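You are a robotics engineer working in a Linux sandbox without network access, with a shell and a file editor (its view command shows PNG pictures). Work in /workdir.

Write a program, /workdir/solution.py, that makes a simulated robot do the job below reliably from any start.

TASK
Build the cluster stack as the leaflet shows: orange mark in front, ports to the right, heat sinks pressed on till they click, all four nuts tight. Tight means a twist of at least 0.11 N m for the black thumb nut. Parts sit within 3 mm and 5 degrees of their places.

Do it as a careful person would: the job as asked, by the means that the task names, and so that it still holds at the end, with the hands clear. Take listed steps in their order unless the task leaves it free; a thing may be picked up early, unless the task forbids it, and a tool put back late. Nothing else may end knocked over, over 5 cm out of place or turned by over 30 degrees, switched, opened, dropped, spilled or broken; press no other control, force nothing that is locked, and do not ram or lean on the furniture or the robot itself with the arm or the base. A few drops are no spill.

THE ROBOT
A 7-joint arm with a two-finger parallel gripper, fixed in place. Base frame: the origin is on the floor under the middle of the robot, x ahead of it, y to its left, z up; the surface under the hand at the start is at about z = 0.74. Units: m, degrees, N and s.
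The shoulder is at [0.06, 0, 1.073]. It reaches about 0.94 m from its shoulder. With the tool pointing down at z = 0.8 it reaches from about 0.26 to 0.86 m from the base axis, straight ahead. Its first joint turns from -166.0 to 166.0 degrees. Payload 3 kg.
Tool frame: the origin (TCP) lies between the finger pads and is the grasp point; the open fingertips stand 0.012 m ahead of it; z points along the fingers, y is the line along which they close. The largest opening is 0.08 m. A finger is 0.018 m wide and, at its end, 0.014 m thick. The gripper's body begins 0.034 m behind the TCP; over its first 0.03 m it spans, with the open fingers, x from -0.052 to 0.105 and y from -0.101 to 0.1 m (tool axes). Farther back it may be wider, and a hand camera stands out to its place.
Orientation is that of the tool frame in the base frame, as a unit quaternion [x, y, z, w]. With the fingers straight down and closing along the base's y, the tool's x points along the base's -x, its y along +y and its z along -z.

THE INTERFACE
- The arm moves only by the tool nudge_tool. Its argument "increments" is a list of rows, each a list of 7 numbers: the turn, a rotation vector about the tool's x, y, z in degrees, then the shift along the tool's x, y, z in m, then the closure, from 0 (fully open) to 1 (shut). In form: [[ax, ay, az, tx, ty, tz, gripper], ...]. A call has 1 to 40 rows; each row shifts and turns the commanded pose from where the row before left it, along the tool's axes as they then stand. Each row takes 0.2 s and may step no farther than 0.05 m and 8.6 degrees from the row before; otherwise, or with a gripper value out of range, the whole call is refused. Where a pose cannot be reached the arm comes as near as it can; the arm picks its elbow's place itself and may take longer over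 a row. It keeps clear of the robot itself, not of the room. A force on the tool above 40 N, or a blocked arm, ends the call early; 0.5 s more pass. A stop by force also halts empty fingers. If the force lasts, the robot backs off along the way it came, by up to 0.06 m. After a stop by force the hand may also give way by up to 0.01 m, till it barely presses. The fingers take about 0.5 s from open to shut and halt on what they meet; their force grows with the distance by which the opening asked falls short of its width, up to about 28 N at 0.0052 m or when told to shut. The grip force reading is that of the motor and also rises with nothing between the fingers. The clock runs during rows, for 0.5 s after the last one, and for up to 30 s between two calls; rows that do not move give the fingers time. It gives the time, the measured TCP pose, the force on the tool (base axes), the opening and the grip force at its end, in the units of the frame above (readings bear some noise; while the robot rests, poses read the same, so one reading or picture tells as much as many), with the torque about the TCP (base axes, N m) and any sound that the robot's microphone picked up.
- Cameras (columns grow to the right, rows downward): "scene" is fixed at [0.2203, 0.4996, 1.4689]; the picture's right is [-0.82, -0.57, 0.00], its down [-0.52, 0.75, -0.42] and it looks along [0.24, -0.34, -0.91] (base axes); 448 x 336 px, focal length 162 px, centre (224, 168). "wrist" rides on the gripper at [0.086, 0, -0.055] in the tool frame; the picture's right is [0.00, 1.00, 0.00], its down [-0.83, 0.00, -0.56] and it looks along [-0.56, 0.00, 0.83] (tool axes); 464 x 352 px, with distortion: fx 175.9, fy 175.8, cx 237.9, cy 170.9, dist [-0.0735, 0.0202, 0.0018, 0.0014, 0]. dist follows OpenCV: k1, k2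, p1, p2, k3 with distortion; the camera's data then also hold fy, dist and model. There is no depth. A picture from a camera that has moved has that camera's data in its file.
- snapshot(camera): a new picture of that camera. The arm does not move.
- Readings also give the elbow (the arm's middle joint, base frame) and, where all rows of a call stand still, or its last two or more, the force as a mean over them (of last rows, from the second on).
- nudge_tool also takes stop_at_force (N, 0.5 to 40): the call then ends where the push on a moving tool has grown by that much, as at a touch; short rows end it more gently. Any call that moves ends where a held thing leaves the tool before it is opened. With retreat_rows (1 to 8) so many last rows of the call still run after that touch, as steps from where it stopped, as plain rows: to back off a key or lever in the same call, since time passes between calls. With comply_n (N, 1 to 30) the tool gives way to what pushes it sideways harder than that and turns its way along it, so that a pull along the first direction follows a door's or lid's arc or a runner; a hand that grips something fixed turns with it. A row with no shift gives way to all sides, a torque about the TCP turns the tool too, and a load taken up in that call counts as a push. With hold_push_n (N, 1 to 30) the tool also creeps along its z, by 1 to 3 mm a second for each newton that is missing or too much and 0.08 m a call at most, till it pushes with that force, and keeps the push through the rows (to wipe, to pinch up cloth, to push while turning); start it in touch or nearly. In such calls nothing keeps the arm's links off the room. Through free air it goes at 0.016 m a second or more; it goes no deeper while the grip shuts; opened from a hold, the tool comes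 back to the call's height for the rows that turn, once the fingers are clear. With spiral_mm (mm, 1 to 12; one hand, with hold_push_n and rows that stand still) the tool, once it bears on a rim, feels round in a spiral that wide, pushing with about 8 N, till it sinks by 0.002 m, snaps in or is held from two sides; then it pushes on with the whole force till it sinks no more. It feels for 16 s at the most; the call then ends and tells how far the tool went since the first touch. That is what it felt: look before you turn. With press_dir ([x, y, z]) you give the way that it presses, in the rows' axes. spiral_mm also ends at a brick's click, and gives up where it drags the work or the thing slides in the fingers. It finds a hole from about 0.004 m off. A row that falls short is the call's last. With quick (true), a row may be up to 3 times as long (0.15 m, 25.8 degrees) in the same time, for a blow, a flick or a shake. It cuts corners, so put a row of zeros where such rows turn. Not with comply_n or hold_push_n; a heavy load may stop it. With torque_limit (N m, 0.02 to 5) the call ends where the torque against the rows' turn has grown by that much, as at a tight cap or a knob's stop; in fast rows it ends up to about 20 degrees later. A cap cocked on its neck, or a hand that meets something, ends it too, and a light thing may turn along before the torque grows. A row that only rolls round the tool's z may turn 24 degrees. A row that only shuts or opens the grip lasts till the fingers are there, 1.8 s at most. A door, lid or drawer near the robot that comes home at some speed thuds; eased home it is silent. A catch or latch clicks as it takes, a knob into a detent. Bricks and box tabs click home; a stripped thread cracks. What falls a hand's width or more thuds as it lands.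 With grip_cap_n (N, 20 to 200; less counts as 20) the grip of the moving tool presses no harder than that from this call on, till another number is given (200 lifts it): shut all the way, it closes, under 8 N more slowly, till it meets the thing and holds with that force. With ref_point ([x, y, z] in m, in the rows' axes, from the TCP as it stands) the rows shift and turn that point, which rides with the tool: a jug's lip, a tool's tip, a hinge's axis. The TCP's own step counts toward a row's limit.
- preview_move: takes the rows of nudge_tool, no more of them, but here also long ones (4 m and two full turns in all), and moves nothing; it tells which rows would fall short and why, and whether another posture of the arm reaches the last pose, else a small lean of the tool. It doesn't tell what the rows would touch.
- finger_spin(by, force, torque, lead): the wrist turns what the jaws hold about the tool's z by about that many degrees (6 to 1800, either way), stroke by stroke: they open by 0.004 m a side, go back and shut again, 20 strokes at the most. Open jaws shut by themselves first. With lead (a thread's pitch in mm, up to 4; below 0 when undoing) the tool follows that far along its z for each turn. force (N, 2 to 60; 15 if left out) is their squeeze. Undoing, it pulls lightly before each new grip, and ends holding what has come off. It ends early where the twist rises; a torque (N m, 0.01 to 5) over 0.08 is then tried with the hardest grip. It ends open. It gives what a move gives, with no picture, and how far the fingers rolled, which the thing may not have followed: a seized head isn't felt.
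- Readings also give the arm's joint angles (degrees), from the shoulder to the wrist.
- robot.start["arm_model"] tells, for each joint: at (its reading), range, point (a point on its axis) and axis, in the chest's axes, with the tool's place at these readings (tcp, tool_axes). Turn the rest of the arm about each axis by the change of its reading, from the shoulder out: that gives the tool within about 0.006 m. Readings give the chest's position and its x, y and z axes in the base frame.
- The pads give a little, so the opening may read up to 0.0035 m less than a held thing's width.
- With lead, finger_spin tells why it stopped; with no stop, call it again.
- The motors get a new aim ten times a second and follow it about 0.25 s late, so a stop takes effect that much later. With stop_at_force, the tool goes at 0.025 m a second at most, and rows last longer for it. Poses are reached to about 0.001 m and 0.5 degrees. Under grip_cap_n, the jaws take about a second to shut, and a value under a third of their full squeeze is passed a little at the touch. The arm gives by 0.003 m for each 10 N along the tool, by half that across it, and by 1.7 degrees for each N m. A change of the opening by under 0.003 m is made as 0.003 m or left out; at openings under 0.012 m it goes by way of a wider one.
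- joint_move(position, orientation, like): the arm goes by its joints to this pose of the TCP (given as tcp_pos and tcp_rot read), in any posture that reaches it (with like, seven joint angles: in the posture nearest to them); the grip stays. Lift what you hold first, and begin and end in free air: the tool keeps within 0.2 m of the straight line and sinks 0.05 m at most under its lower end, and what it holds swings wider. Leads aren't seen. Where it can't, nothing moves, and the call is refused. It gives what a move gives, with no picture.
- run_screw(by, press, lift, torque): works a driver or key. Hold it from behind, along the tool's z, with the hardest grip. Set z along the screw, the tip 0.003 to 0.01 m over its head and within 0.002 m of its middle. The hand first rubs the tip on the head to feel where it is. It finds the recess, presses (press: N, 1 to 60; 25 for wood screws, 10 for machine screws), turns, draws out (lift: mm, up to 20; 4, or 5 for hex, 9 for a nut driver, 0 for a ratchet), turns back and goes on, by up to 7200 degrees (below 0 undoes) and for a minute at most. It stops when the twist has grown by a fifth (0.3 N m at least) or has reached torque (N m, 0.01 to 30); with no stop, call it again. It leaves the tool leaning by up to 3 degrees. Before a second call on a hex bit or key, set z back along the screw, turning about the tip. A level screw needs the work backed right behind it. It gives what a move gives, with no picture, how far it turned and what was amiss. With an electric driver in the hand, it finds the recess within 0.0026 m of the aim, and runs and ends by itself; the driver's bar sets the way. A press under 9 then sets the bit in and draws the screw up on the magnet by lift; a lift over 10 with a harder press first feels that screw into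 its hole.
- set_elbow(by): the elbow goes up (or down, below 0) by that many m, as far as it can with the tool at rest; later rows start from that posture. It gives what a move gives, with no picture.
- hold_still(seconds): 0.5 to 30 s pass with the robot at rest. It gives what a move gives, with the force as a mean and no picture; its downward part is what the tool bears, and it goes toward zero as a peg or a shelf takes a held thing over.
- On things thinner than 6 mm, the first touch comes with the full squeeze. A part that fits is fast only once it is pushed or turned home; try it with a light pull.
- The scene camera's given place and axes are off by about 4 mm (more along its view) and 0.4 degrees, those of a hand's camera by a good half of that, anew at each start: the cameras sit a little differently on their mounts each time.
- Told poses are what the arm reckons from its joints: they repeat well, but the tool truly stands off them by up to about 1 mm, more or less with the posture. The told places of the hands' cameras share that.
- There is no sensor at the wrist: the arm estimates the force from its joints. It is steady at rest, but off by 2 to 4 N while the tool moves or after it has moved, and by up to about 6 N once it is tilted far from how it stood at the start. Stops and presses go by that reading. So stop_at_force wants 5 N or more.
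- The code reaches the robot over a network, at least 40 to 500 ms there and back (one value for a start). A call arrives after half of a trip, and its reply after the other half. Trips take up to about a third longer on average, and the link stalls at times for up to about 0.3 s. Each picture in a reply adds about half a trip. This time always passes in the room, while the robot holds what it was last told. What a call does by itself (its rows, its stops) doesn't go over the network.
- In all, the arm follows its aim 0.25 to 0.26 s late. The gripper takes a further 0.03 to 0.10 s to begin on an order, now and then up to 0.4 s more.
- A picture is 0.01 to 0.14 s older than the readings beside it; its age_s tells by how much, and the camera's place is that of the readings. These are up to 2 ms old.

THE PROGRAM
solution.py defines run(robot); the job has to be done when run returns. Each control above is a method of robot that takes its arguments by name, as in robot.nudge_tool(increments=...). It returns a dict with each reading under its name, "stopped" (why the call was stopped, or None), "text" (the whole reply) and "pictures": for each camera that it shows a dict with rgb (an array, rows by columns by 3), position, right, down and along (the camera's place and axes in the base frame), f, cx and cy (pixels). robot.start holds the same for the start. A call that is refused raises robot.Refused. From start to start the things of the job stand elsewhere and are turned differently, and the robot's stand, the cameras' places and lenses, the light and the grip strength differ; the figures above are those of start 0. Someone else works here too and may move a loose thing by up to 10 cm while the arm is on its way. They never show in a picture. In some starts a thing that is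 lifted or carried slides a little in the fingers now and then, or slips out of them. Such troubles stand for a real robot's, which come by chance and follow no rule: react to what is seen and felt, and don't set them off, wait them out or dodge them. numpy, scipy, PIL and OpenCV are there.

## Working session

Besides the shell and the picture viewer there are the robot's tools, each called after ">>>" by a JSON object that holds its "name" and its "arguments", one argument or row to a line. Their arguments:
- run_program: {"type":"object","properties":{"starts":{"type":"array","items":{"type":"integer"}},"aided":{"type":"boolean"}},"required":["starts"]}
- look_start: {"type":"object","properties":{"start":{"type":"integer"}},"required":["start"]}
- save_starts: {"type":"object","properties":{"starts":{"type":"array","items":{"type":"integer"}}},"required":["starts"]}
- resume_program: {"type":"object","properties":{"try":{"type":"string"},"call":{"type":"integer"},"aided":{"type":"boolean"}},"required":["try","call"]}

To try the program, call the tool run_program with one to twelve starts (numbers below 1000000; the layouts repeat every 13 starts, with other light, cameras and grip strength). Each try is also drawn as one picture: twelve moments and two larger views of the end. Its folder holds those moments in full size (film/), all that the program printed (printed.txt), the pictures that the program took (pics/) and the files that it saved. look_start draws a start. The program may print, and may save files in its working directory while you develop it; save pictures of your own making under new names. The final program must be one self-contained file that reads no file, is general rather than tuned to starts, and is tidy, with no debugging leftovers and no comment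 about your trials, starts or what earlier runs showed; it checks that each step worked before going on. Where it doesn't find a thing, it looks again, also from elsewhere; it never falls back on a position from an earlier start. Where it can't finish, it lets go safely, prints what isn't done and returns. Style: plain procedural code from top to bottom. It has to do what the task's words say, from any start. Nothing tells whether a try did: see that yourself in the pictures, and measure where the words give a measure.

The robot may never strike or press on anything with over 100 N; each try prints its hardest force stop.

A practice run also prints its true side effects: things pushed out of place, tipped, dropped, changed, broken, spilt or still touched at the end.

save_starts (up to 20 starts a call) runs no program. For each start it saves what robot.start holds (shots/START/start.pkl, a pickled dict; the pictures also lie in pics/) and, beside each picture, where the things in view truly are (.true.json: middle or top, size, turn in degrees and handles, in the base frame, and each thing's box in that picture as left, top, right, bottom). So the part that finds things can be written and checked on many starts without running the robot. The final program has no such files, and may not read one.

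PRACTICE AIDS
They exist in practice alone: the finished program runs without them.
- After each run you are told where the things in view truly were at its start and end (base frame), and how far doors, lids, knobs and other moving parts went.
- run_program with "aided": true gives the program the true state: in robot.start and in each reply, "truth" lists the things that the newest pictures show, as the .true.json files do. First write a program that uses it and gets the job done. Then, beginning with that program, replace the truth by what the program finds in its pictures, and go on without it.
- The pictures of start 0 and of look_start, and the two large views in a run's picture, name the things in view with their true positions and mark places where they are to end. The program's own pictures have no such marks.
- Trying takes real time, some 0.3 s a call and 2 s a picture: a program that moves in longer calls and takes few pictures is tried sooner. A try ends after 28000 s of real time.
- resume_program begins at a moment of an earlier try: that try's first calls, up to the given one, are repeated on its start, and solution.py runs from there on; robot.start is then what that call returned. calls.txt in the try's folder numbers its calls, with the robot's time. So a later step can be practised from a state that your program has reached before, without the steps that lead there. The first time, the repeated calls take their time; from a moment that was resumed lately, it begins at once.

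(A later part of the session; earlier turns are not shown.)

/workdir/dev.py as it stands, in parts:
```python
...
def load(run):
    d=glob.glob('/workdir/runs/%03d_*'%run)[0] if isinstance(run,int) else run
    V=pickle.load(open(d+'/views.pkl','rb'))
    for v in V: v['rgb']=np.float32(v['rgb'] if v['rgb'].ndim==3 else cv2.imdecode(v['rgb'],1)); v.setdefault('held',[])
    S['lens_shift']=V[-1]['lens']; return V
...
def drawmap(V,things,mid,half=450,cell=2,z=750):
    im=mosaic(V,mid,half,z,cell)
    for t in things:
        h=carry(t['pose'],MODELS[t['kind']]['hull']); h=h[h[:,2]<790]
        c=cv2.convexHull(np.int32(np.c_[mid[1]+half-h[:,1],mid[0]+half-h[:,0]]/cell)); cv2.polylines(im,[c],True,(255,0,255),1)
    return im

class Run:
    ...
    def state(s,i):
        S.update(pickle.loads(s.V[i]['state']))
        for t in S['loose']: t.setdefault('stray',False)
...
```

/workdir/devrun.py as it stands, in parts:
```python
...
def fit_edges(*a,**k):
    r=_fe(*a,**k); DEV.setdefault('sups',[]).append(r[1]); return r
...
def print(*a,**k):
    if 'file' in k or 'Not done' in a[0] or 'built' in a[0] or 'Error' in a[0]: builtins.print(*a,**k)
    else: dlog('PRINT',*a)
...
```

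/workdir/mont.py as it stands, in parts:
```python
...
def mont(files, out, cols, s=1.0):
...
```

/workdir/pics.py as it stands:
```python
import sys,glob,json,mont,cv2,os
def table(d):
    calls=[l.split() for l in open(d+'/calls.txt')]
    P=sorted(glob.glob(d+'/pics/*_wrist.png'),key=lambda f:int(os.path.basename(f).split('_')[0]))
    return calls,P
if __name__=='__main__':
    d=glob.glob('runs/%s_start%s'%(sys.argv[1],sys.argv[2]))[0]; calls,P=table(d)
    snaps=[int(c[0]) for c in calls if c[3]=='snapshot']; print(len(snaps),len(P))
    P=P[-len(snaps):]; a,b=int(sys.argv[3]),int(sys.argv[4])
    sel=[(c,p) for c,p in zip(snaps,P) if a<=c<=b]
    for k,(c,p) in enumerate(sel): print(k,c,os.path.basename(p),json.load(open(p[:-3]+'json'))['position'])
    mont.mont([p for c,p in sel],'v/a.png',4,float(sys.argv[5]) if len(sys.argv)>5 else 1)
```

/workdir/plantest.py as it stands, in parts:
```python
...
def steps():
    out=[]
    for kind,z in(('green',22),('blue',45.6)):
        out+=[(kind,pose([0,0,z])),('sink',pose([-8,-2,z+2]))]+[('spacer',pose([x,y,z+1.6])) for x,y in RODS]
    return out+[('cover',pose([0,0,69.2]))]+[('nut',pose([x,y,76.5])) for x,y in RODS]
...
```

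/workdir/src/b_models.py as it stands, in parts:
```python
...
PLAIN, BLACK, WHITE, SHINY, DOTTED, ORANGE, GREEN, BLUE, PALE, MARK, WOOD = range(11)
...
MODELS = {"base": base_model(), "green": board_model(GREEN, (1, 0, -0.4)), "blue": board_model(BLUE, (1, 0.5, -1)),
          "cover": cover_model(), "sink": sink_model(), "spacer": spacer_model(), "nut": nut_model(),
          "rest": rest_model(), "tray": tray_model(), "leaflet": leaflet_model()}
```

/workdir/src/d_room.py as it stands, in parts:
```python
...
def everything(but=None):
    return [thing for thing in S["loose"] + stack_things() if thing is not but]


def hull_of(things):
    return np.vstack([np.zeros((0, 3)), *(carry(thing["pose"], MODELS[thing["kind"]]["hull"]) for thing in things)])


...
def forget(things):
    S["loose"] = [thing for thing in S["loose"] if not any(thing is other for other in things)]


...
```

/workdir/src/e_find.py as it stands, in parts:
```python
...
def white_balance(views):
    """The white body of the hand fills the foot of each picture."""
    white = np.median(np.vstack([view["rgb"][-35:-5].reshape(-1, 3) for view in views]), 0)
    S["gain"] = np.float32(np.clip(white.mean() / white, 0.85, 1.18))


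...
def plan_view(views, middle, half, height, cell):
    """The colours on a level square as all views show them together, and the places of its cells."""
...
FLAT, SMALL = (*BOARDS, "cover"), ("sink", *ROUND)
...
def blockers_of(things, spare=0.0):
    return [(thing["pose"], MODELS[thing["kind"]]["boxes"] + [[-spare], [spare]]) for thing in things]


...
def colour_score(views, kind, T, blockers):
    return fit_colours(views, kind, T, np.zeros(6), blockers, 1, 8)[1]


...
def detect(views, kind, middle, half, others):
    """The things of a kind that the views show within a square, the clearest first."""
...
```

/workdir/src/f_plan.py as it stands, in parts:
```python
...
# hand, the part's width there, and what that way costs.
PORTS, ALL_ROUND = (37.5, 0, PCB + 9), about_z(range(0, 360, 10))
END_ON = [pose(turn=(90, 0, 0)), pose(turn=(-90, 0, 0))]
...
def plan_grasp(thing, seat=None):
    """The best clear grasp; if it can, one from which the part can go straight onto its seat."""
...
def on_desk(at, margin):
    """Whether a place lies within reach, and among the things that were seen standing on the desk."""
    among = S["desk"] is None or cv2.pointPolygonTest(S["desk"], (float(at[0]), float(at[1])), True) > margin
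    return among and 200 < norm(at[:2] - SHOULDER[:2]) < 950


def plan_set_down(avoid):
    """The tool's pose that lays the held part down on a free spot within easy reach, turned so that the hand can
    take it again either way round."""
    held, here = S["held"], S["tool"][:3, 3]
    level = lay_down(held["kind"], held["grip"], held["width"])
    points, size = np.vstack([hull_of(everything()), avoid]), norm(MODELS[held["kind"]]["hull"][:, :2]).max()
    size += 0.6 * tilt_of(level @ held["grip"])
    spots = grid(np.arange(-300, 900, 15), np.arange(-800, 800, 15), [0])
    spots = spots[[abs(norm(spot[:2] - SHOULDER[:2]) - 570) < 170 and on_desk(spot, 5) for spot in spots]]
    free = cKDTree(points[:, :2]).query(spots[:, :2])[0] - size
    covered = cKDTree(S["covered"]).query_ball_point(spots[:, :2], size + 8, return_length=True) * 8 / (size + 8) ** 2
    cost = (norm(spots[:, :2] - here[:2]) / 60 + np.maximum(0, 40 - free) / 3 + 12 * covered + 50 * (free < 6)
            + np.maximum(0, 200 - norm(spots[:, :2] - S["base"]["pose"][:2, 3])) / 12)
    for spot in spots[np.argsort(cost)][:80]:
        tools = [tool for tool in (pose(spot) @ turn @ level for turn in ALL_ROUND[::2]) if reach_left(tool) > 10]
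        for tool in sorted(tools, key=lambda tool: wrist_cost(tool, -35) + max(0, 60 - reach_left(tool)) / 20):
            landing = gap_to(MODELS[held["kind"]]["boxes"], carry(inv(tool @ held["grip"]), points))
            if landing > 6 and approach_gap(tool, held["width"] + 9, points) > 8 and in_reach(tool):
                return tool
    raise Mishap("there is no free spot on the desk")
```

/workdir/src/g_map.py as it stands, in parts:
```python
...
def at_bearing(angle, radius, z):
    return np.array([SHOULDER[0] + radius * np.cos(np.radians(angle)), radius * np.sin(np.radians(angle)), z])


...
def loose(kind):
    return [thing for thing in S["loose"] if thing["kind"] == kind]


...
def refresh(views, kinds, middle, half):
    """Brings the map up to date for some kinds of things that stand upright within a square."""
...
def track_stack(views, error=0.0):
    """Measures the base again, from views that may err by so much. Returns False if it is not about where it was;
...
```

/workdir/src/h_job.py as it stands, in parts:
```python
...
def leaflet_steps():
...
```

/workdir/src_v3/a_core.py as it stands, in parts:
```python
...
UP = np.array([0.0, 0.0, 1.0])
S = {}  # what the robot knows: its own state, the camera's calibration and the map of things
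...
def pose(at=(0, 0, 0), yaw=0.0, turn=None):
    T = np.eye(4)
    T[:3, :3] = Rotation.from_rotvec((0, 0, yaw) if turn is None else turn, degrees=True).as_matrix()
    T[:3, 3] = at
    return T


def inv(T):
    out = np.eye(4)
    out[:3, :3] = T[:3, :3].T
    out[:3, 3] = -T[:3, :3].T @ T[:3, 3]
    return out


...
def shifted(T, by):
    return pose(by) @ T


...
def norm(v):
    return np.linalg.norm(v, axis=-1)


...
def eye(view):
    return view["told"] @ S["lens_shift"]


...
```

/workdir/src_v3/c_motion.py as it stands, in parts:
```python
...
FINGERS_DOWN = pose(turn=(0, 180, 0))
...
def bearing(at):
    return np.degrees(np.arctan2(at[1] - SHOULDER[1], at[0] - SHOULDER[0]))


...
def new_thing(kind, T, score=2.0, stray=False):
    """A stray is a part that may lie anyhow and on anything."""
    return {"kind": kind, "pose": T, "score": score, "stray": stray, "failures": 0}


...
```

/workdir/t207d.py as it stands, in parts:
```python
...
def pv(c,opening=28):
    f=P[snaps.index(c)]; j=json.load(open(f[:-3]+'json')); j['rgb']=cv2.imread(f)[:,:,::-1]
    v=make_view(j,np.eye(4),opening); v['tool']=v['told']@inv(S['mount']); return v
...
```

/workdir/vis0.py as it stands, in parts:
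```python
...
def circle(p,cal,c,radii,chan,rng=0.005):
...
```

```bash
cd /workdir && cat nutt.py | head -40; echo ----; cat seat3.py | head -50; echo ----; cat seatt.py | head -40
```

```text
from dev import *
def flipped(r=6.2,h=2): return dict(MODELS['nut'],edges=np.vstack([ring(0,0,h,9,32,wall=h-NUT),ring(0,0,0,r,20),ring(0,0,0,2,10,colour=DARK)]),posts=[(0,0,9,h+1.5,NUT-1.5,DARK)])
def test(r,idx,at):
    r.state(idx[-1]); V=[r[i] for i in idx]; out=[]
    T=pose((*at[:2],S['table']))
    for free in ([2,2,.3,0,0,0],[2,2,2,0,0,0]):
        a,sa=fit_edges(V,MODELS['nut'],T,free,(),(3,2,1.5))
        b,sb=fit_edges(V,flipped(),turned_about_middle('nut',T,(180,0,0)),free,(),(3,2,1.5))
        out+=['up %.2f z%.1f fl %.2f z%.1f |'%(sa,a[2,3]-S['table'],sb,b[2,3]-S['table']-11)]
    return ' '.join(out)
for st in (46,47,48,52):
    r=Run(28,st); i=0
    while i<len(r.V)-3:
        if r.V[i]['tag'].endswith('locate') and r.V[i+2]['tag'].endswith('locate'):
            aim=r.V[i+1]['tool'][:3,3]
            L=[t for k in (0,1,2) for t in r.V[i+k]['truth'] or [] if 'nut' in t['name'] and t['centre'][2]<.75 and norm(np.array(t['centre'][:2])*1000-aim[:2])<25]
            if L: print(st,i,L[0]['tilt'],test(r,[i,i+1,i+2],np.array(L[0]['centre'])*1000))
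            i+=3
        else: i+=1
----
from dev import *
C=pickle.load(open('seatcases2.pk','rb'))
dec=lambda V:[dict(v,rgb=np.float32(cv2.imdecode(v['rgb'],1))) for v in V]
def f(V,seat):
    bl=blockers_of(everything()); place=S['base']['pose']@seat; T,s=fit_edges(V,MODELS['spacer'],place,[1,1,1,0,0,0],bl)
    return s+greyness(V,place,bl),fit_seated(V,'spacer',seat,bl) is not None,(inv(place)@T)[2,3]
steps=leaflet_steps(); out=[]
for st,i,k,l,V,W in C:
    if k!='spacer': continue
    white_balance(dec(W)); S.update(pickle.loads(V[-1]['state'])); V=dec(V); track_stack(V)
    n=len(S['stack'])-1; seat=S['stack'][-1][1]; full=S['stack']; S['stack']=full[:-1]
    truth=not('None' in l and (st,i)!=(104,194))
    out.append([truth,*f(V,seat)])
    S['stack']=full if truth else full[:-1]
    for m in range(n+1,n+4):
        if steps[m][0]!='spacer': break
        out.append([0,*f(V,steps[m][1])])
o=np.array(out,float); p,n=o[o[:,0]==1],o[o[:,0]==0]; print(len(p),np.sort(p[:,1])[:5],p[:,2].mean(),p[:,3].min(),p[:,3].max(),len(n),np.sort(n[:,1])[-5:],n[:,2].mean())
----
from dev import *
import os,sys
if not os.path.exists('seatcases.pk'):
  C=[]
  for run,sts in ((30,(53,54,68,56,57,58,59,61,62,63,64,65)),):
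    for st in sts:
      r=Run(run,st)
      for l in open(r.d+'/log.txt'):
        w=l.split()
        if len(w)>5 and w[2]=='fit_seated' and w[5] in('nut','spacer'):
            i=int(w[4][1:]); C.append((st,i,w[5],l.strip()[-50:],[r.V[k] for k in (i-2,i-1,i)]))
  pickle.dump(C,open('seatcases.pk','wb'))
C=pickle.load(open('seatcases.pk','rb')); kind=sys.argv[1]; M0=MODELS[kind]
def sp(R): return dict(M0,edges=np.vstack([ring(0,0,SPACER,R,24),ring(0,0,SPACER,2.3,12,colour=DARK),ring(0,0,0,R,16,weight=.4)]),posts=[(0,0,R,3,SPACER-2,(0,0,0))])
res={}
for st,i,k,l,V in C:
    if k!=kind: continue
    S.update(pickle.loads(V[-1]['state'])); V=[dict(v,rgb=np.float32(cv2.imdecode(v['rgb'],1))) for v in V]
    track_stack(V); seat=S['stack'][-1][1]; S['stack']=S['stack'][:-1]; bl=blockers_of(everything()); o=''
    for R in (6,) if kind=='spacer' else (0,):
        if R: MODELS[kind]=sp(R)
        off=fit_seated(V,kind,seat,bl); cs=colour_score(V,kind,S['base']['pose']@seat@(off if off is not None else np.eye(4)),bl)
        res.setdefault((R,st),[]).append([S['support'],cs,np.nan if off is None else off[2,3]])
        if off is None: print(st,i,R,'None %.2f %.2f'%(S['support'],cs),l)
for k in sorted(res): a=np.array(res[k]); print(k,'sup',a[:,0].min().round(2),a[:,0].mean().round(2),'col',a[:,1].min().round(2),a[:,1].mean().round(2),'sum min',(a[:,0]+a[:,1]).min().round(2),'z',np.nanmin(a[:,2]).round(1),np.nanmax(a[:,2]).round(1))
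```

```bash
cd /workdir && cat > nut3.py <<'EOF'
from dev import *
dec=lambda V:[dict(v,rgb=np.float32(cv2.imdecode(v['rgb'],1))) for v in V]
def f(V,seat):
    bl=blockers_of(everything()); place=S['base']['pose']@seat
    T,s=max((fit_edges(V,MODELS['nut'],shifted(place,rise*UP),[.5,.5,3,0,0,0],bl) for rise in (0,4,9)),key=lambda f:f[1])
    return s,colour_score(V,'nut',T,bl),(inv(place)@T)[2,3]
C=pickle.load(open('seatcases2.pk','rb')); steps=leaflet_steps(); out=[]
print(len(C),{k for _,_,k,*_ in C})
for st,i,k,l,V,W in C:
    if k!='nut': continue
    white_balance(dec(W)); S.update(pickle.loads(V[-1]['state'])); V=dec(V); track_stack(V)
    full=S['stack']
    if len(full)>17 or sum(q=='nut' for q,_ in full)==0: continue
    seat=full[-1][1]; S['stack']=full[:-1]
    out.append([st,i,1,*f(V,seat)])
    S['stack']=full
    for m in range(len(full),17): out.append([st,i,0,*f(V,steps[m][1])])
o=np.array(out,float); p,n=o[o[:,2]==1],o[o[:,2]==0]
print(len(p),len(n)); print(p[np.argsort(p[:,3])][:8]); print(n[np.argsort(-n[:,3])][:8]); print(np.sort(p[:,3]+p[:,4])[:6],np.sort(n[:,3]+n[:,4])[-6:])
EOF
time python3 nut3.py
```

```text
386 {'spacer', 'nut'}
192 142
[[ 63.   271.     1.     0.35   0.     0.3 ]
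 [ 57.   504.     1.     0.59   1.    -1.09]
 [ 64.   426.     1.     0.62   0.9   -0.7 ]
 [ 62.   371.     1.     0.66   0.73  -0.78]
 [ 57.   508.     1.     0.66   0.82  -1.42]
 [ 62.   390.     1.     0.66   0.71  -0.86]
 [ 62.   294.     1.     0.68   0.99  -0.77]
 [ 64.   396.     1.     0.68   1.    -1.15]]
[[108.   283.     0.     0.58   0.02   8.69]
 [109.   279.     0.     0.57  -0.01   0.72]
 [108.   271.     0.     0.53  -0.06  -0.4 ]
 [ 65.   249.     0.     0.5   -0.11   4.51]
 [110.   242.     0.     0.49  -0.03   0.15]
 [ 59.   230.     0.     0.48  -0.02  -0.32]
 [ 65.   266.     0.     0.48  -0.1    9.25]
 [108.   254.     0.     0.48  -0.07   0.21]]
[0.35 0.97 1.23 1.24 1.24 1.26] [0.46 0.47 0.47 0.48 0.56 0.6 ]
real	1m6.545s
user	1m5.021s
sys	0m1.701s
```

```bash
cd /workdir && cat > sd.py <<'EOF'
from dev import *
import sys
for st in (104,106,107,108,109,110,111,112,113,114,115,116):
    r=Run(31,st); i=next(i for i in range(len(r.V)) if r.V[i]['tag'].endswith('locate')); r.state(i); S['tool']=r.V[i]['tool']
    out=[]
    for kind in ('green','cover'):
        th=loose(kind)[0]; g=plan_grasp(th,leaflet_steps()[0][1]); 
        if g is None: out.append('nograsp'); continue
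        forget([th]); S['held']={'kind':kind,'grip':g['grip'],'width':g['width'],'seen':True}
        avoid=hull_of([th])
        for k in range(3):
            t=time.time()
            try:
                T=plan_set_down(avoid); P=T@g['grip']; avoid=np.vstack([avoid,hull_of([new_thing(kind,P)])])
                out.append('%d,%d(%.0f,%.1fs)'%(*P[:2,3],norm(P[:2,3]-S['base']['pose'][:2,3]),time.time()-t))
            except Mishap: out.append('NONE %.1fs'%(time.time()-t)); break
        S['held']=None; S['loose'].append(th); out.append('|')
    print(st%13,S['base']['pose'][:2,3].round(),*out,flush=True)
EOF
time python3 sd.py; grep -n "def in_reach" -A22 src/*.py
```

```text
src/d_room.py:50:def in_reach(tool):
src/d_room.py-51-    """Whether the arm can take a pose; where the hand leans far, the arm itself is asked."""
src/d_room.py-52-    if lean_of(tool) < 15:
src/d_room.py-53-        return True
src/d_room.py-54-    return "short by" not in S["robot"].preview_move(increments=rows_for(line(S["aim"], tool, 80, 20)))["text"]
src/d_room.py-55-
src/d_room.py-56-
src/d_room.py-57-def stack_things():
src/d_room.py-58-    base = S["base"]
src/d_room.py-59-    return [base, *({"kind": kind, "pose": base["pose"] @ seat} for kind, seat in S["stack"])] if base else []
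src/d_room.py-60-
src/d_room.py-61-
src/d_room.py-62-def everything(but=None):
src/d_room.py-63-    return [thing for thing in S["loose"] + stack_things() if thing is not but]
src/d_room.py-64-
src/d_room.py-65-
src/d_room.py-66-def hull_of(things):
src/d_room.py-67-    return np.vstack([np.zeros((0, 3)), *(carry(thing["pose"], MODELS[thing["kind"]]["hull"]) for thing in things)])
src/d_room.py-68-
src/d_room.py-69-
src/d_room.py-70-def held_thing(tool):
src/d_room.py-71-    return new_thing(S["held"]["kind"], tool @ S["held"]["grip"])
src/d_room.py-72-Traceback (most recent call last):
  File "/workdir/sd.py", line 7, in <module>
    th=loose(kind)[0]; g=plan_grasp(th,leaflet_steps()[0][1]);
                         ~~~~~~~~~~^^^^^^^^^^^^^^^^^^^^^^^^^^
  File "<string>", line 1287, in plan_grasp
KeyError: 'misses'

real	0m0.608s
user	0m0.726s
sys	0m0.078s
```

```bash
cd /workdir && sed -i "s/^import sys$/import sys\nS['misses']=[]\nin_reach=lambda T: True/" sd.py && python3 - <<'EOF'
s=open('/workdir/sd.py').read()
s=s.replace("in_reach=lambda T: True","import dev; dev.in_reach=lambda T: True")
open('/workdir/sd.py','w').write(s)
EOF
time python3 sd.py
```

```text
Traceback (most recent call last):
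  File "/workdir/sd.py", line 16, in <module>
    T=plan_set_down(avoid); P=T@g['grip']; avoid=np.vstack([avoid,hull_of([new_thing(kind,P)])])
  File "<string>", line 1350, in plan_set_down
KeyError: 'covered'

real	0m0.605s
user	0m0.762s
sys	0m0.048s
```

```bash
cd /workdir && cat devrun.py | head -60; cat build.sh
```

```text
# ---- dev logging (not part of the final program)
import pickle,time,traceback,resource
np.set_printoptions(precision=1,suppress=True,linewidth=200)
LOG=[]; DEV={'tag':[],'truths':[],'calls':0,'t0':time.time(),'log':open('log.txt','w'),'views':open('views.pk2','wb')}
def dlog(*a): print('%4d %4.0f'%(DEV['calls'],S['reply']['t']),'  '*len(DEV['tag']),*a,file=DEV['log'],flush=True)
class Spy:
    def __init__(s,r): s.r=r; s.start=r.start; s.Refused=r.Refused
    def __getattr__(s,k):
        f=getattr(s.r,k)
        def g(**kw):
            DEV['calls']+=1; r=f(**kw)
            if k=='snapshot': DEV['truth']=r.get('truth'); DEV['truths'].append(DEV['truth'])
            elif k=='preview_move': DEV.get('pv',0)<6 and dlog('preview',r['text'][:200]); DEV['pv']=DEV.get('pv',0)+1
            elif r.get('stopped') or 'heard' in r or ('out of reach' in r['text'] and k!='set_elbow') or k=='finger_spin' or 'torque_limit' in kw:
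                dlog('!',k,str(r.get('stopped'))[:70],r.get('heard',''),'REACH' if 'out of reach' in r['text'] else '','F',r['ft_force'],'w',r['width'],'at',np.array(r['tcp_pos'])*1000,r.get('fingers rolled',''),'q7',r['joint angles'][6],'Tz',S['reply']['ft_torque'][2],r['ft_torque'][2])
            return r
        return g
_look=look
def look():
    v=_look()
    LOG.append(0); pickle.dump(dict({k:x for k,x in v.items() if k!='colours'},rgb=cv2.imencode('.jpg',np.uint8(v['rgb']),[cv2.IMWRITE_JPEG_QUALITY,98,cv2.IMWRITE_JPEG_SAMPLING_FACTOR,cv2.IMWRITE_JPEG_SAMPLING_FACTOR_444])[1],tag='/'.join(DEV['tag']),call=DEV['calls'],lens=S['lens_shift'],truth=DEV.get('truth'),state=state()),DEV['views'])
    v['n']=len(LOG)-1
    return v
def state(): return pickle.dumps({k:S.get(k) for k in('lens_shift','mount','table','desk','base','stack','loose','held','astray','gain','closure','aim')})
def sT(T): return 'None' if T is None else '%s y%.1f t%.1f'%(T[:3,3],yaw_of(T),tilt_of(T))
NAMES={'green':'green node board','blue':'blue node board','cover':'vented cover','spacer':'white spacer','sink':'clip-on heat sink','nut':'black thumb nut'}
def tru(x):
    L=[t for tr in DEV['truths'][-4:] for t in tr or [] if t['name']==NAMES.get(x['kind'])]
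    if not L or not x['stray']: return ''
    t=min(L,key=lambda t:norm(np.array(t['centre'])*1000-middle_of(x))); return ' |true d%s t%s y%s'%(np.array(t['centre'])*1000-middle_of(x),t['tilt'],t['yaw'])
def show(x):
    if isinstance(x,np.ndarray) and x.shape==(4,4): return sT(x)
    if isinstance(x,dict) and 'pose' in x: return '%s%s %s s%.2f%s'%('STRAY '*x['stray'],x['kind'],sT(x['pose']),x.get('score',0),tru(x))
    if isinstance(x,dict) and 'grip' in x: return 'grasp w%d slant%.0f lean%.0f lead%.1f r%d k%d  gap%.1f reach%.0f c%.1f'%(x['width'],lean_of(x['grip']),lean_of(x['tool']),x['lead'],x['roll'],x['skew'],x['gap'],reach_left(x['tool']),x['cost'])
    if isinstance(x,tuple): return ' '.join(map(show,x))
    if isinstance(x,(float,np.floating)): return '%.2f'%x
    if isinstance(x,list): return '[%d]'%len(x)
    return str(x)
def spy(name,before=None,after=None):
    f=globals()[name]
    def g(*a,**k):
        if before: dlog(name,'v%d'%len(LOG),before(*a))
        DEV['tag'].append(name)
        try: r=f(*a,**k)
        except Mishap as e:
            if not getattr(e,'said',0): dlog('MISHAP',e,'v%d'%len(LOG)); e.said=1
            raise
        finally: DEV['tag'].pop()
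        if after: dlog(name,'->',after(r,*a))
        return r
    globals()[name]=g
R=lambda r,*a:show(r)
def mapline(*a): return ' '.join('%s(%.0f,%.0f|%.1f)'%(t['kind'][:3],*t['pose'][:2,3],t['score']) for t in S['loose'])
spy('calibrate',None,lambda r,b:'%s %s lens %s %s'%(r,show(b),S['lens_shift'][:3,3],turn_of(S['lens_shift'])))
spy('survey',show,mapline); spy('locate',None,R); spy('gets_shut_in'); _pg=plan_grasp; spy('plan_grasp',None,R); _pg2=plan_grasp; plan_grasp=lambda *a:(_pg if 'gets_shut_in' in DEV['tag'] else _pg2)(*a); spy('take'); spy('put_aside',lambda *a:'')
spy('install',lambda k,s:'%s %s real %.0f'%(k,s[:3,3],time.time()-DEV['t0'])); spy('fit_stack',None,lambda r,v:'v%d n%d %s %.2f'%(v[-1]['n'],len(v),sT(inv(S['base']['pose'])@r[0]),r[1]))
_tg=track_grip
def track_grip(v):
#!/bin/sh
cat src/*.py devrun.py $1 > solution.py && python3 -m py_compile solution.py && python3 -m pyflakes solution.py 2>/dev/null | head
```

```bash
cd /workdir && cat > sd.py <<'EOF'
from dev import *
import dev,sys,os
S['misses']=[]; dev.in_reach=lambda T: True
if not os.path.exists('sd.pk'):
    D={}
    for st in (104,106,107,108,109,110,111,112,113,114,115,116):
        r=Run(31,st); i=next(i for i in range(len(r.V)) if r.V[i]['tag'].endswith('locate')); r.state(i); S['tool']=r.V[i]['tool']
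        V=[r[k] for k in range(i) if r.V[k]['tag'].endswith('survey')]; white_balance([r[k] for k in range(4)])
        centre=at_bearing(bearing(S['base']['pose'][:3,3]),640,S['table'])
        plan,cells=plan_view(V,centre,480,0,5); S['covered']=cells[plan[...,WOOD]<.4][:,:2]
        D[st]=pickle.dumps(dict(S))
    pickle.dump(D,open('sd.pk','wb'))
D=pickle.load(open('sd.pk','rb'))
if __name__=='__main__':
  for st in D:
    S.update(pickle.loads(D[st])); out=[]
    for kind in ('green','cover'):
        th=loose(kind)[0]; g=plan_grasp(th,leaflet_steps()[0][1]); 
        if g is None: out.append('nograsp'); continue
        forget([th]); S['held']={'kind':kind,'grip':g['grip'],'width':g['width'],'seen':True}
        avoid=hull_of([th])
        for k in range(3):
            t=time.time()
            try:
                T=plan_set_down(avoid); P=T@g['grip']; avoid=np.vstack([avoid,hull_of([new_thing(kind,P)])])
                out.append('%d,%d(%.0f,%.1fs)'%(*P[:2,3],norm(P[:2,3]-S['base']['pose'][:2,3]),time.time()-t))
            except Mishap: out.append('NONE %.1fs'%(time.time()-t)); break
        S['held']=None; S['loose'].append(th); out.append('|')
    print(st%13,S['base']['pose'][:2,3].round(),*out,flush=True)
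EOF
time python3 sd.py
```

```text
0 [344. 427.] 355,675(250,0.1s) 262,566(162,0.1s) 590,315(270,0.1s) | 359,669(244,0.1s) 269,564(157,0.1s) 584,310(267,0.1s) |
2 [369. 492.] 291,695(218,0.1s) 467,332(187,0.1s) 407,632(146,0.1s) | 284,700(224,0.0s) 480,400(144,0.1s) 389,624(134,0.1s) |
3 [726.  13.] 747,242(230,0.1s) 605,120(162,0.1s) 785,150(149,0.2s) | 750,235(223,0.0s) 600,115(162,0.0s) 735,145(132,0.1s) |
4 [662. 103.] 719,-102(214,0.1s) 609,-130(240,0.0s) 772,205(150,0.4s) | nograsp
5 [667. 281.] 510,272(157,0.1s) 402,377(281,0.1s) 597,512(241,0.1s) | 510,265(158,0.1s) 405,370(277,0.1s) 600,505(234,0.1s) |
6 [396. 406.] 229,439(170,0.1s) 186,680(345,0.1s) 531,358(144,0.1s) | 224,444(175,0.1s) 179,684(352,0.1s) 194,534(239,0.1s) |
7 [415. 299.] 370,555(260,0.1s) 265,450(213,0.1s) 647,361(241,0.1s) | 374,549(254,0.1s) 269,444(206,0.1s) 644,355(237,0.1s) |
8 [493. 300.] 397,474(199,0.1s) 280,435(252,0.1s) 668,269(178,0.1s) | 284,429(245,0.1s) 404,474(196,0.1s) 344,354(158,0.1s) |
9 [438. 511.] 349,649(164,0.0s) 692,347(302,0.0s) 524,317(212,0.1s) | 345,655(171,0.0s) 690,355(297,0.0s) 255,595(201,0.1s) |
10 [370. 413.] 567,451(202,0.1s) 187,564(237,0.1s) 527,556(213,0.1s) | 360,549(138,0.1s) 569,445(202,0.1s) 194,564(232,0.1s) |
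11 [403. 555.] 497,362(214,0.0s) 232,713(233,0.0s) 302,482(124,0.1s) | 495,370(206,0.0s) 224,715(240,0.0s) 299,490(122,0.1s) |
12 [462. 485.] 247,670(284,0.0s) 182,586(297,0.1s) 383,614(151,0.1s) | 225,655(292,0.0s) 390,594(131,0.1s) NONE 0.6s |
real	0m22.493s
user	0m22.366s
sys	0m0.304s
```

```bash
cd /workdir && cat > sd2.py <<'EOF'
from sd import *
import inspect
src=open('src/f_plan.py').read(); src=src[src.index('def plan_set_down'):]
for name,mod in (('now',src),('400',src.replace('[:80]','[:400]'))):
  exec(mod,dev.__dict__)
  for st in (116,115,109,107):
    S.update(pickle.loads(D[st])); out=[]
    th=loose('green')[0]; forget([th])
    for pitch in (0,35,-35):
      for turn in (90,0):
        hand=pose(PORTS)@pose(yaw=turn)@FINGERS_DOWN@pose(turn=(0,pitch,0)); grip=inv(hand@pose((0,0,-7.5)))
        S['held']={'kind':'green','grip':grip,'width':21 if turn else 30,'seen':True}; avoid=hull_of([th])
        for k in range(3):
            t=time.time()
            try:
                T=dev.plan_set_down(avoid); P=T@grip; avoid=np.vstack([avoid,hull_of([new_thing('green',P)])])
                out.append('%d,%d(%.0f)'%(*P[:2,3],norm(P[:2,3]-S['base']['pose'][:2,3])))
            except Mishap: out.append('NONE %.1fs'%(time.time()-t)); break
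        out.append('|')
    print(name,st%13,*out,flush=True)
EOF
time python3 sd2.py
```

```text
now 12 235,675(296) 143,629(349) 392,602(137) | 234,664(290) 387,603(140) 174,574(301) | 237,677(295) 147,632(347) 387,588(127) | 232,671(296) 177,573(298) 397,593(126) | 220,660(299) 322,653(219) 145,630(349) | 219,649(293) 374,617(158) 292,429(179) |
now 11 492,377(199) 218,719(247) 295,495(123) | 487,369(204) 217,714(245) 293,486(130) | 492,377(199) 225,722(244) 299,482(127) | 487,371(202) 232,715(235) 307,488(117) | 495,377(200) 225,722(245) 300,497(118) | 487,369(204) 219,709(240) 292,489(129) |
now 5 510,272(157) 402,377(281) 597,512(241) | 502,264(165) 397,369(284) 593,509(240) | 515,270(152) 402,377(281) 605,510(238) | 509,257(159) 398,366(282) 606,500(228) | 512,271(155) 407,376(277) 597,512(241) | 502,266(165) 397,369(284) 593,509(240) |
now 3 750,242(230) 605,120(162) 779,122(122) | 745,240(229) 592,116(169) 637,-155(191) | 756,238(227) 597,108(161) 758,141(132) | 754,229(218) 604,109(155) 694,184(174) | 747,242(230) 604,120(162) 784,150(149) | 743,239(227) 593,119(170) 638,-158(193) |
400 12 235,675(296) 143,629(349) 392,602(137) | 234,664(290) 387,603(140) 174,574(301) | 237,677(295) 147,632(347) 387,588(127) | 232,671(296) 177,573(298) 397,593(126) | 220,660(299) 322,653(219) 145,630(349) | 219,649(293) 374,617(158) 292,429(179) |
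400 11 492,377(199) 218,719(247) 295,495(123) | 487,369(204) 217,714(245) 293,486(130) | 492,377(199) 225,722(244) 299,482(127) | 487,371(202) 232,715(235) 307,488(117) | 495,377(200) 225,722(245) 300,497(118) | 487,369(204) 219,709(240) 292,489(129) |
400 5 510,272(157) 402,377(281) 597,512(241) | 502,264(165) 397,369(284) 593,509(240) | 515,270(152) 402,377(281) 605,510(238) | 509,257(159) 398,366(282) 606,500(228) | 512,271(155) 407,376(277) 597,512(241) | 502,266(165) 397,369(284) 593,509(240) |
400 3 750,242(230) 605,120(162) 779,122(122) | 745,240(229) 592,116(169) 637,-155(191) | 756,238(227) 597,108(161) 758,141(132) | 754,229(218) 604,109(155) 694,184(174) | 747,242(230) 604,120(162) 784,150(149) | 743,239(227) 593,119(170) 638,-158(193) |
real	0m11.916s
user	0m10.937s
sys	0m1.184s
```

```bash
cd /workdir && cat > sd3.py <<'EOF'
from t207d import *
import dev
views=[(c,pv(c,80)) for c in snaps if c<70]
for c,v in views: print(c,v['tool'][:3,3].round(),end='; ')
far=[v for c,v in views[:4]]; near=[v for c,v in views[4:7]]
at=S['base']['pose'][:3,3]; base=S['base']; S['base']=None; S['desk']=None; L=S['lens_shift']; S['lens_shift']=np.eye(4)
S['loose']=detect(far+near,'leaflet',at,400,[])[:1]; S['loose']+=detect(far+near,'tray',at,600,S['loose'])[:1]
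print([(t['kind'],t['pose'][:3,3],t['score']) for t in S['loose']])
S['base']=base; S['lens_shift']=L
V=[v for c,v in views[14:29]]
centre=at_bearing(bearing(at),640,S['table'])
refresh(V,[*FLAT,'rest',*SMALL],centre,480)
plan,cells=plan_view(V,centre,480,0,5); S['covered']=cells[plan[...,WOOD]<.4][:,:2]
sure=hull_of([t for t in everything() if t['kind'] not in SMALL or t['score']>1.6]); S['desk']=cv2.convexHull(np.float32(sure[sure[:,2]<S['table']+30,:2]))
def dm(V):
    im=drawmap(V,everything(),centre,450,1.2)
    f=lambda p:np.int32(np.c_[centre[1]+450-p[:,1],centre[0]+450-p[:,0]]/1.2)
    cv2.polylines(im,[f(S['desk'].reshape(-1,2))],True,(0,255,0),1)
    for p in f(S['covered']): cv2.circle(im,tuple(map(int,p)),1,(255,255,0),-1)
    return im
a=dm(V); pickle.dump(dict(S),open('s207.pk','wb'))
S.update(pickle.loads(pickle.load(open('sd.pk','rb'))[116])); b=dm([r[k] for k in range(14,29)])
mont.mont([a,b],'v/a.png',2,1)
EOF
python3 sd3.py
```

```text
8 [460.78 484.45 740.  ] 0.8642884839084917 [ 2.31  0.31  3.63  0.34 -0.03 -0.01]
1 [  74.  494. 1100.]; 3 [ 437. -264. 1040.]; 5 [ 519.   -0. 1040.]; 7 [ 436.  264. 1040.]; 9 [ 216.  432. 1040.]; 11 [314. 523. 970.]; 13 [433. 446. 970.]; 15 [530. 343. 970.]; 17 [452. 491. 860.]; 19 [456. 475. 861.]; 21 [483. 509. 856.]; 23 [440. 457. 854.]; 25 [446. 505. 857.]; 27 [471. 475. 861.]; 29 [474. 492. 861.]; 31 [485. 145. 931.]; 33 [429. 255. 930.]; 35 [345. 346. 930.]; 37 [240. 411. 930.]; 39 [122. 445. 930.]; 41 [150. 603. 930.]; 43 [308. 557. 930.]; 45 [448. 469. 930.]; 47 [559. 348. 931.]; 49 [634. 202. 930.]; 51 [751. 335. 931.]; 53 [664. 475. 930.]; 55 [549. 592. 931.]; 57 [411. 683. 931.]; 59 [257. 742. 930.]; 62 [680. 435. 861.]; 64 [680. 435. 861.]; 66 [681. 435. 861.]; 69 [708. 448. 792.]; [('leaflet', array([519.64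, 707.48, 740.  ]), 0.8826696109435244), ('tray', array([144.25, 817.23, 740.  ]), 0.651667092245987)]
```

View /workdir/v/a.png

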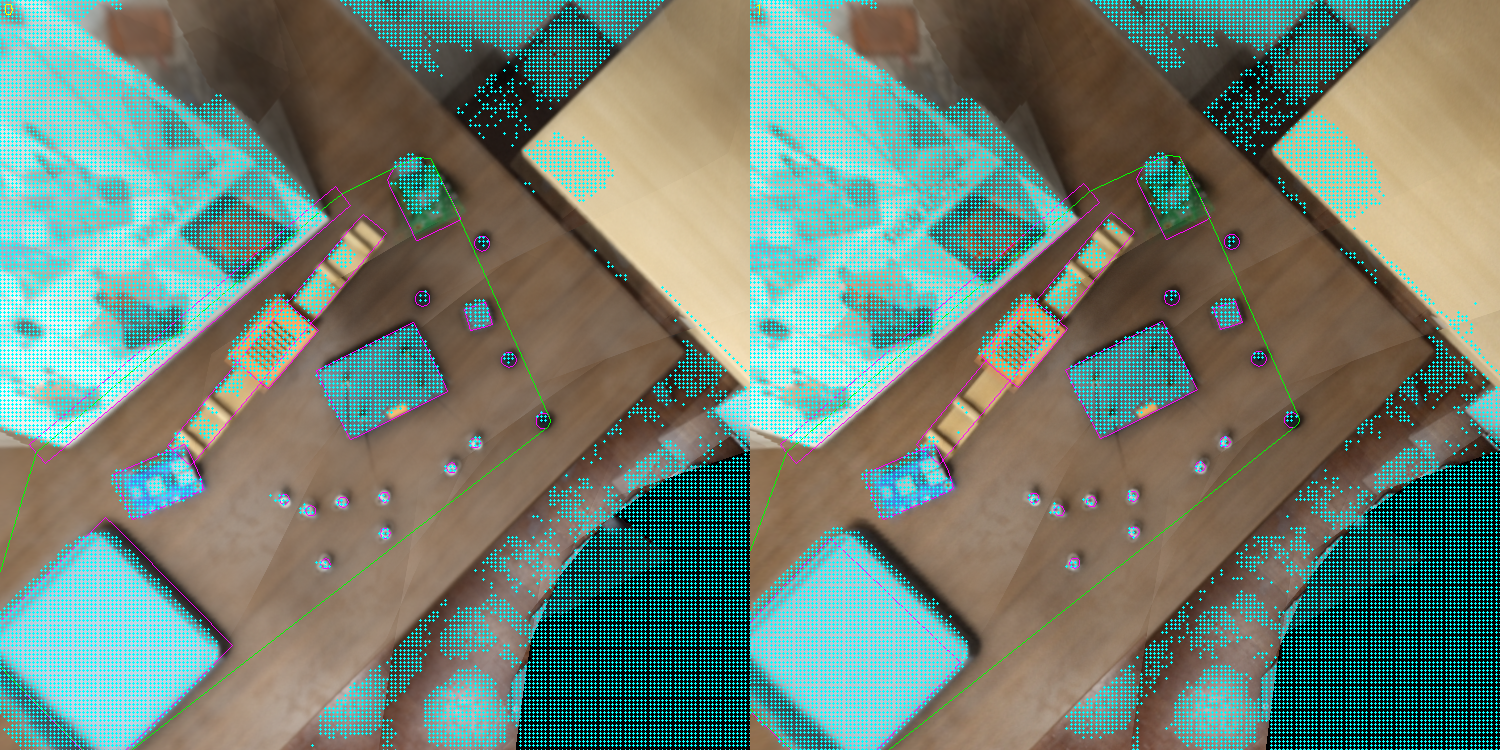

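```bash
cd /workdir && cat > sd4.py <<'EOF'
from sd import *
src=open('src/f_plan.py').read(); src=src[src.index('def plan_set_down'):]
for name,mod in (('now',src),('400',src.replace('[:80]','[:400]')),('400 -20',src.replace('[:80]','[:400]').replace('on_desk(spot, 5)','on_desk(spot, -20)'))):
    exec(mod,dev.__dict__)
    S.update(pickle.load(open('s207.pk','rb'))); out=[]; S['tool']=pose((700,450,820))@FINGERS_DOWN
    th=loose('green')[0]; forget([th])
    for pitch in (0,35,-35):
      for turn in (90,0):
        hand=pose(PORTS)@pose(yaw=turn)@FINGERS_DOWN@pose(turn=(0,pitch,0)); grip=inv(hand@pose((0,0,-7.5)))
        S['held']={'kind':'green','grip':grip,'width':21 if turn else 30,'seen':True}; avoid=hull_of([th])
        for k in range(3):
            t=time.time()
            try:
                T=dev.plan_set_down(avoid); P=T@grip; avoid=np.vstack([avoid,hull_of([new_thing('green',P)])])
                out.append('%d,%d(%.0f)'%(*P[:2,3],norm(P[:2,3]-S['base']['pose'][:2,3])))
            except Mishap: out.append('NONE %.1fs'%(time.time()-t)); break
        out.append('|')
    print(name,*out,flush=True)
EOF
time python3 sd4.py
```

```text
now 235,645(277) 390,602(137) 292,429(177) | 234,634(271) 387,588(127) 292,429(177) | 235,645(277) 387,588(127) 184,589(295) | 232,639(276) 397,593(126) 321,433(148) | 235,645(277) 157,611(329) 315,422(158) | 234,634(271) 364,633(178) 292,431(176) |
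400 235,645(277) 390,602(137) 292,429(177) | 234,634(271) 387,588(127) 292,429(177) | 235,645(277) 387,588(127) 184,589(295) | 232,639(276) 397,593(126) 321,433(148) | 235,645(277) 157,611(329) 315,422(158) | 234,634(271) 364,633(178) 292,431(176) |
400 -20 235,645(277) 158,569(314) 390,602(137) | 234,634(271) 387,588(127) 278,411(196) | 235,645(277) 158,569(314) 387,588(127) | 232,639(276) 397,593(126) 277,414(196) | 235,645(277) 162,572(311) 278,411(196) | 234,634(271) 277,416(195) 356,317(196) |
real	0m9.403s
user	0m8.012s
sys	0m1.594s
```

```bash
cd /workdir && sed -n 60,150p runs/034_start207/calls.txt | awk '{printf "%s:%s:%s ", $1,$2,substr($4,1,5)}'; echo; python3 pics.py 034 207 62 150 0.6 | awk '{printf "%s:%s %s%s%s; ", $1,$2,$4,$5,$6}'
```

```text
60:116.5:nudge 61:117.9:set_e 62:118.0:snaps 63:121.7:nudge 64:121.9:snaps 65:125.6:nudge 66:125.7:snaps 67:128.2:nudge 68:131.9:nudge 69:132.0:snaps 70:133.1:nudge 71:133.2:snaps 72:136.5:nudge 73:136.6:snaps 74:137.8:nudge 75:139.6:nudge 76:139.8:snaps 77:140.1:previ 78:144.9:nudge 79:145.0:snaps 80:148.4:nudge 81:149.7:nudge 82:151.5:nudge 83:155.3:nudge 84:156.4:set_e 85:156.6:snaps 86:160.3:nudge 87:160.4:snaps 88:164.1:nudge 89:164.2:snaps 90:167.0:previ 91:167.2:previ 92:167.4:previ 93:167.6:previ 94:167.8:previ 95:169.5:nudge 96:175.1:nudge 97:175.2:snaps 98:176.5:nudge 99:176.6:snaps 100:179.9:nudge 101:180.0:snaps 102:181.1:nudge 103:182.9:nudge 104:183.1:snaps 105:183.3:previ 106:190.3:nudge 107:190.4:snaps 108:192.9:nudge 109:194.5:nudge 110:196.1:nudge 111:199.6:nudge 112:201.3:nudge 113:201.6:previ 114:208.6:nudge 115:208.7:snaps 116:212.2:nudge 117:213.4:nudge 118:215.2:nudge 119:219.6:nudge 120:219.8:snaps 121:223.5:nudge 122:223.6:snaps 123:227.3:nudge 124:227.4:snaps 125:230.1:previ 126:230.3:previ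 127:230.5:previ 128:231.7:nudge 129:236.7:nudge 130:236.8:snaps 131:237.9:nudge 132:238.1:snaps 133:241.4:nudge 134:241.5:snaps 135:242.6:nudge 136:244.5:nudge 137:244.6:snaps 138:244.9:previ 139:251.9:nudge 140:252.0:snaps 141:254.4:nudge 142:256.0:nudge 143:257.6:nudge 144:260.9:nudge 145:262.6:nudge 146:262.7:previ 147:267.2:nudge 148:267.4:snaps 149:270.9:nudge 150:272.2:nudge 
368:369 ; 0:62 [0.6062,0.4778,0.9154]; 1:64 [0.6315,0.3645,0.9155]; 2:66 [0.7462,0.3801,0.9154]; 3:69 [0.7793,0.4813,0.8561]; 4:71 [0.7806,0.4816,0.8564]; 5:73 [0.7839,0.4831,0.8265]; 6:76 [0.784,0.4831,0.8564]; 7:79 [0.4205,0.5375,0.8758]; 8:85 [0.466,0.5777,0.8936]; 9:87 [0.3698,0.512,0.8928]; 10:89 [0.2971,0.6022,0.8934]; 11:97 [0.4119,0.5402,0.8749]; 12:99 [0.4149,0.5421,0.8741]; 13:101 [0.4223,0.529,0.8479]; 14:104 [0.4217,0.529,0.8775]; 15:107 [0.6036,0.4739,0.8741]; 16:115 [0.4243,0.53,0.8733]; 17:120 [0.4702,0.6176,0.8939]; 18:122 [0.4106,0.5186,0.8938]; 19:124 [0.3071,0.5691,0.895]; 20:130 [0.418,0.543,0.8749]; 21:132 [0.4174,0.5448,0.8736]; 22:134 [0.425,0.5321,0.8478]; 23:137 [0.4249,0.5315,0.8782]; 24:140 [0.6057,0.4745,0.8727]; 25:148 [0.3204,0.6176,0.8745]; 
```

View /workdir/v/a.png

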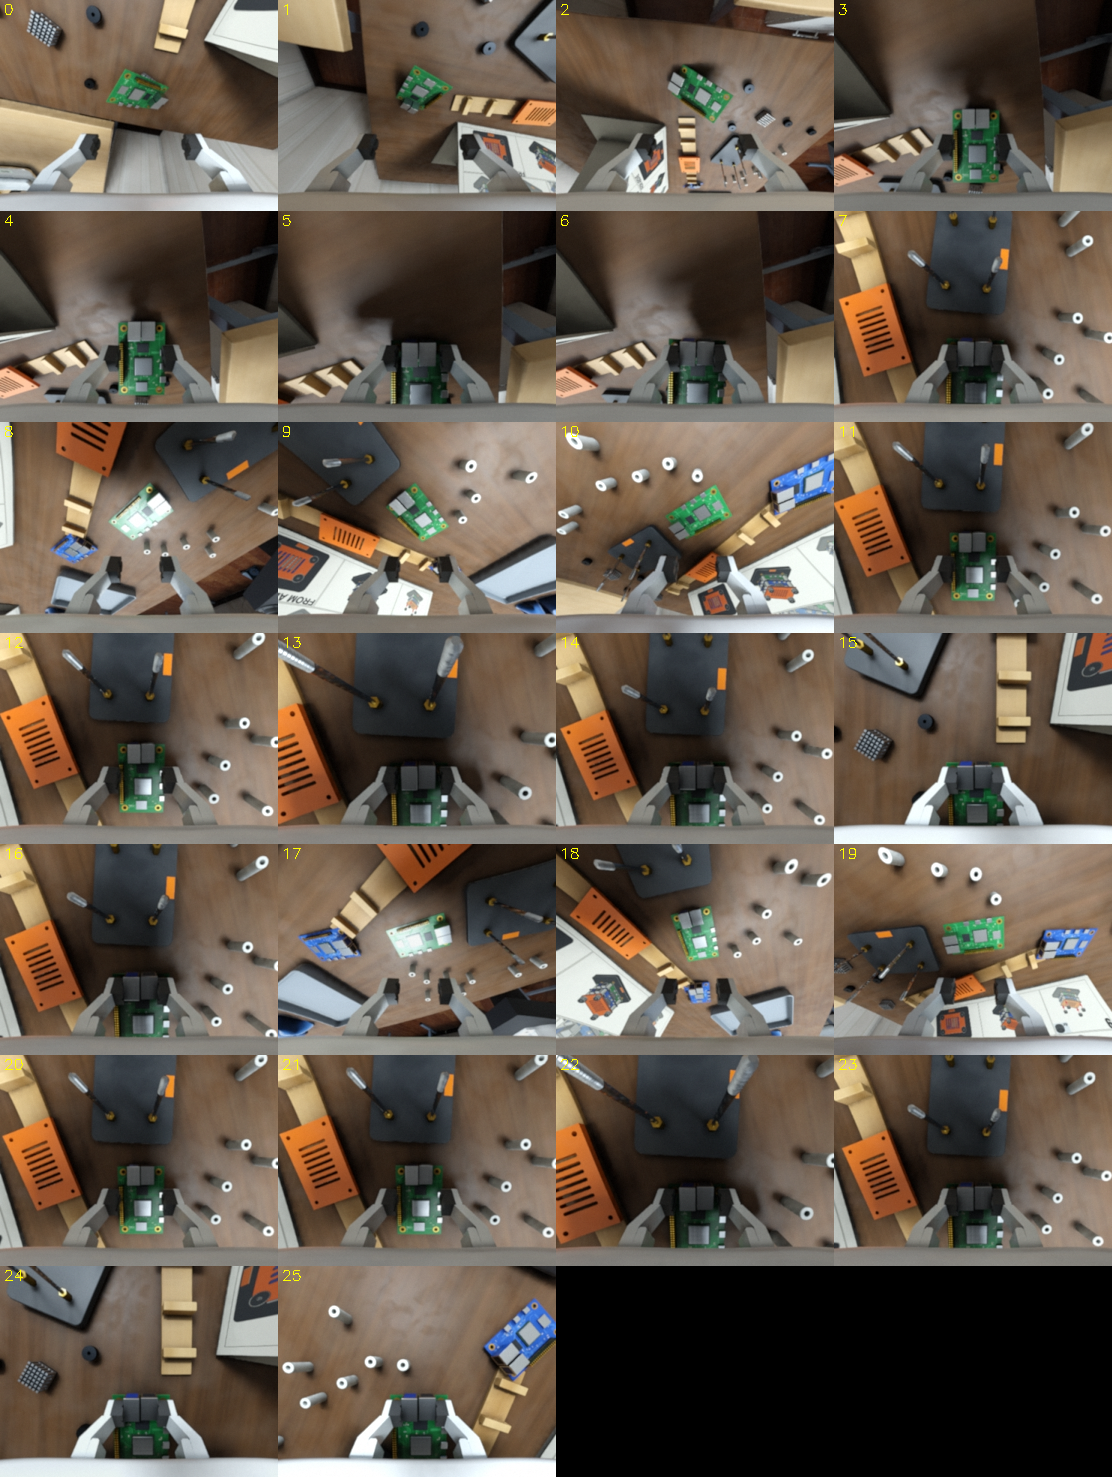

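```bash
cd /workdir && cat > sd4.py <<'EOF'
from sd import *
src=open('src/f_plan.py').read(); src=src[src.index('def plan_set_down'):]
for name,mod in (('now',src),('400',src.replace('[:80]','[:400]')),('400 all',src.replace('[:80]','[:400]').replace('ALL_ROUND[::2]','ALL_ROUND')),
   ('400 -20',src.replace('[:80]','[:400]').replace('on_desk(spot, 5)','on_desk(spot, -20)'))):
    exec(mod,dev.__dict__)
    S.update(pickle.load(open('s207.pk','rb'))); out=[]; S['tool']=pose((700,450,820))@FINGERS_DOWN
    th=loose('green')[0]; forget([th])
    for pitch in (0,20,35,-20,-35):
        hand=pose((35,0,.8))@pose(yaw=180)@FINGERS_DOWN@pose(turn=(0,pitch,0)); grip=inv(hand@pose((0,0,-3)))
        S['held']={'kind':'green','grip':grip,'width':58,'seen':True}; avoid=hull_of([th])
        for k in range(3):
            t=time.time()
            try:
                T=dev.plan_set_down(avoid); P=T@grip; avoid=np.vstack([avoid,hull_of([new_thing('green',P)])])
                out.append('%d,%d(%.0f)'%(*P[:2,3],norm(P[:2,3]-S['base']['pose'][:2,3])))
            except Mishap: out.append('NONE %.1fs'%(time.time()-t)); break
        out.append('|')
    print(name,*out,flush=True)
EOF
time python3 sd4.py
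```

```text
now 245,645(269) 397,595(128) 292,431(176) | 245,645(269) 397,595(128) 305,435(163) | 245,645(269) 397,595(128) 305,435(163) | 244,645(269) 396,595(128) 293,431(176) | 244,645(269) 197,571(277) NONE 3.3s |
400 245,645(269) 397,595(128) 292,431(176) | 245,645(269) 397,595(128) 305,435(163) | 245,645(269) 397,595(128) 305,435(163) | 244,645(269) 396,595(128) 293,431(176) | 244,645(269) 197,571(277) NONE 14.7s |
400 all 245,645(269) 397,597(129) 292,431(176) | 245,645(269) 397,597(129) 306,434(162) | 245,645(269) 397,595(128) 306,434(162) | 244,645(269) 396,597(130) 293,431(176) | 244,645(269) 198,570(276) 316,421(157) |
400 -20 245,645(269) 170,570(303) 397,595(128) | 245,645(269) 170,570(303) 292,418(181) | 245,645(269) 170,570(303) 291,418(181) | 244,645(269) 169,570(303) 291,418(182) | 244,645(269) 171,568(301) 291,415(182) |
real	0m28.630s
user	0m22.065s
sys	0m6.751s
```

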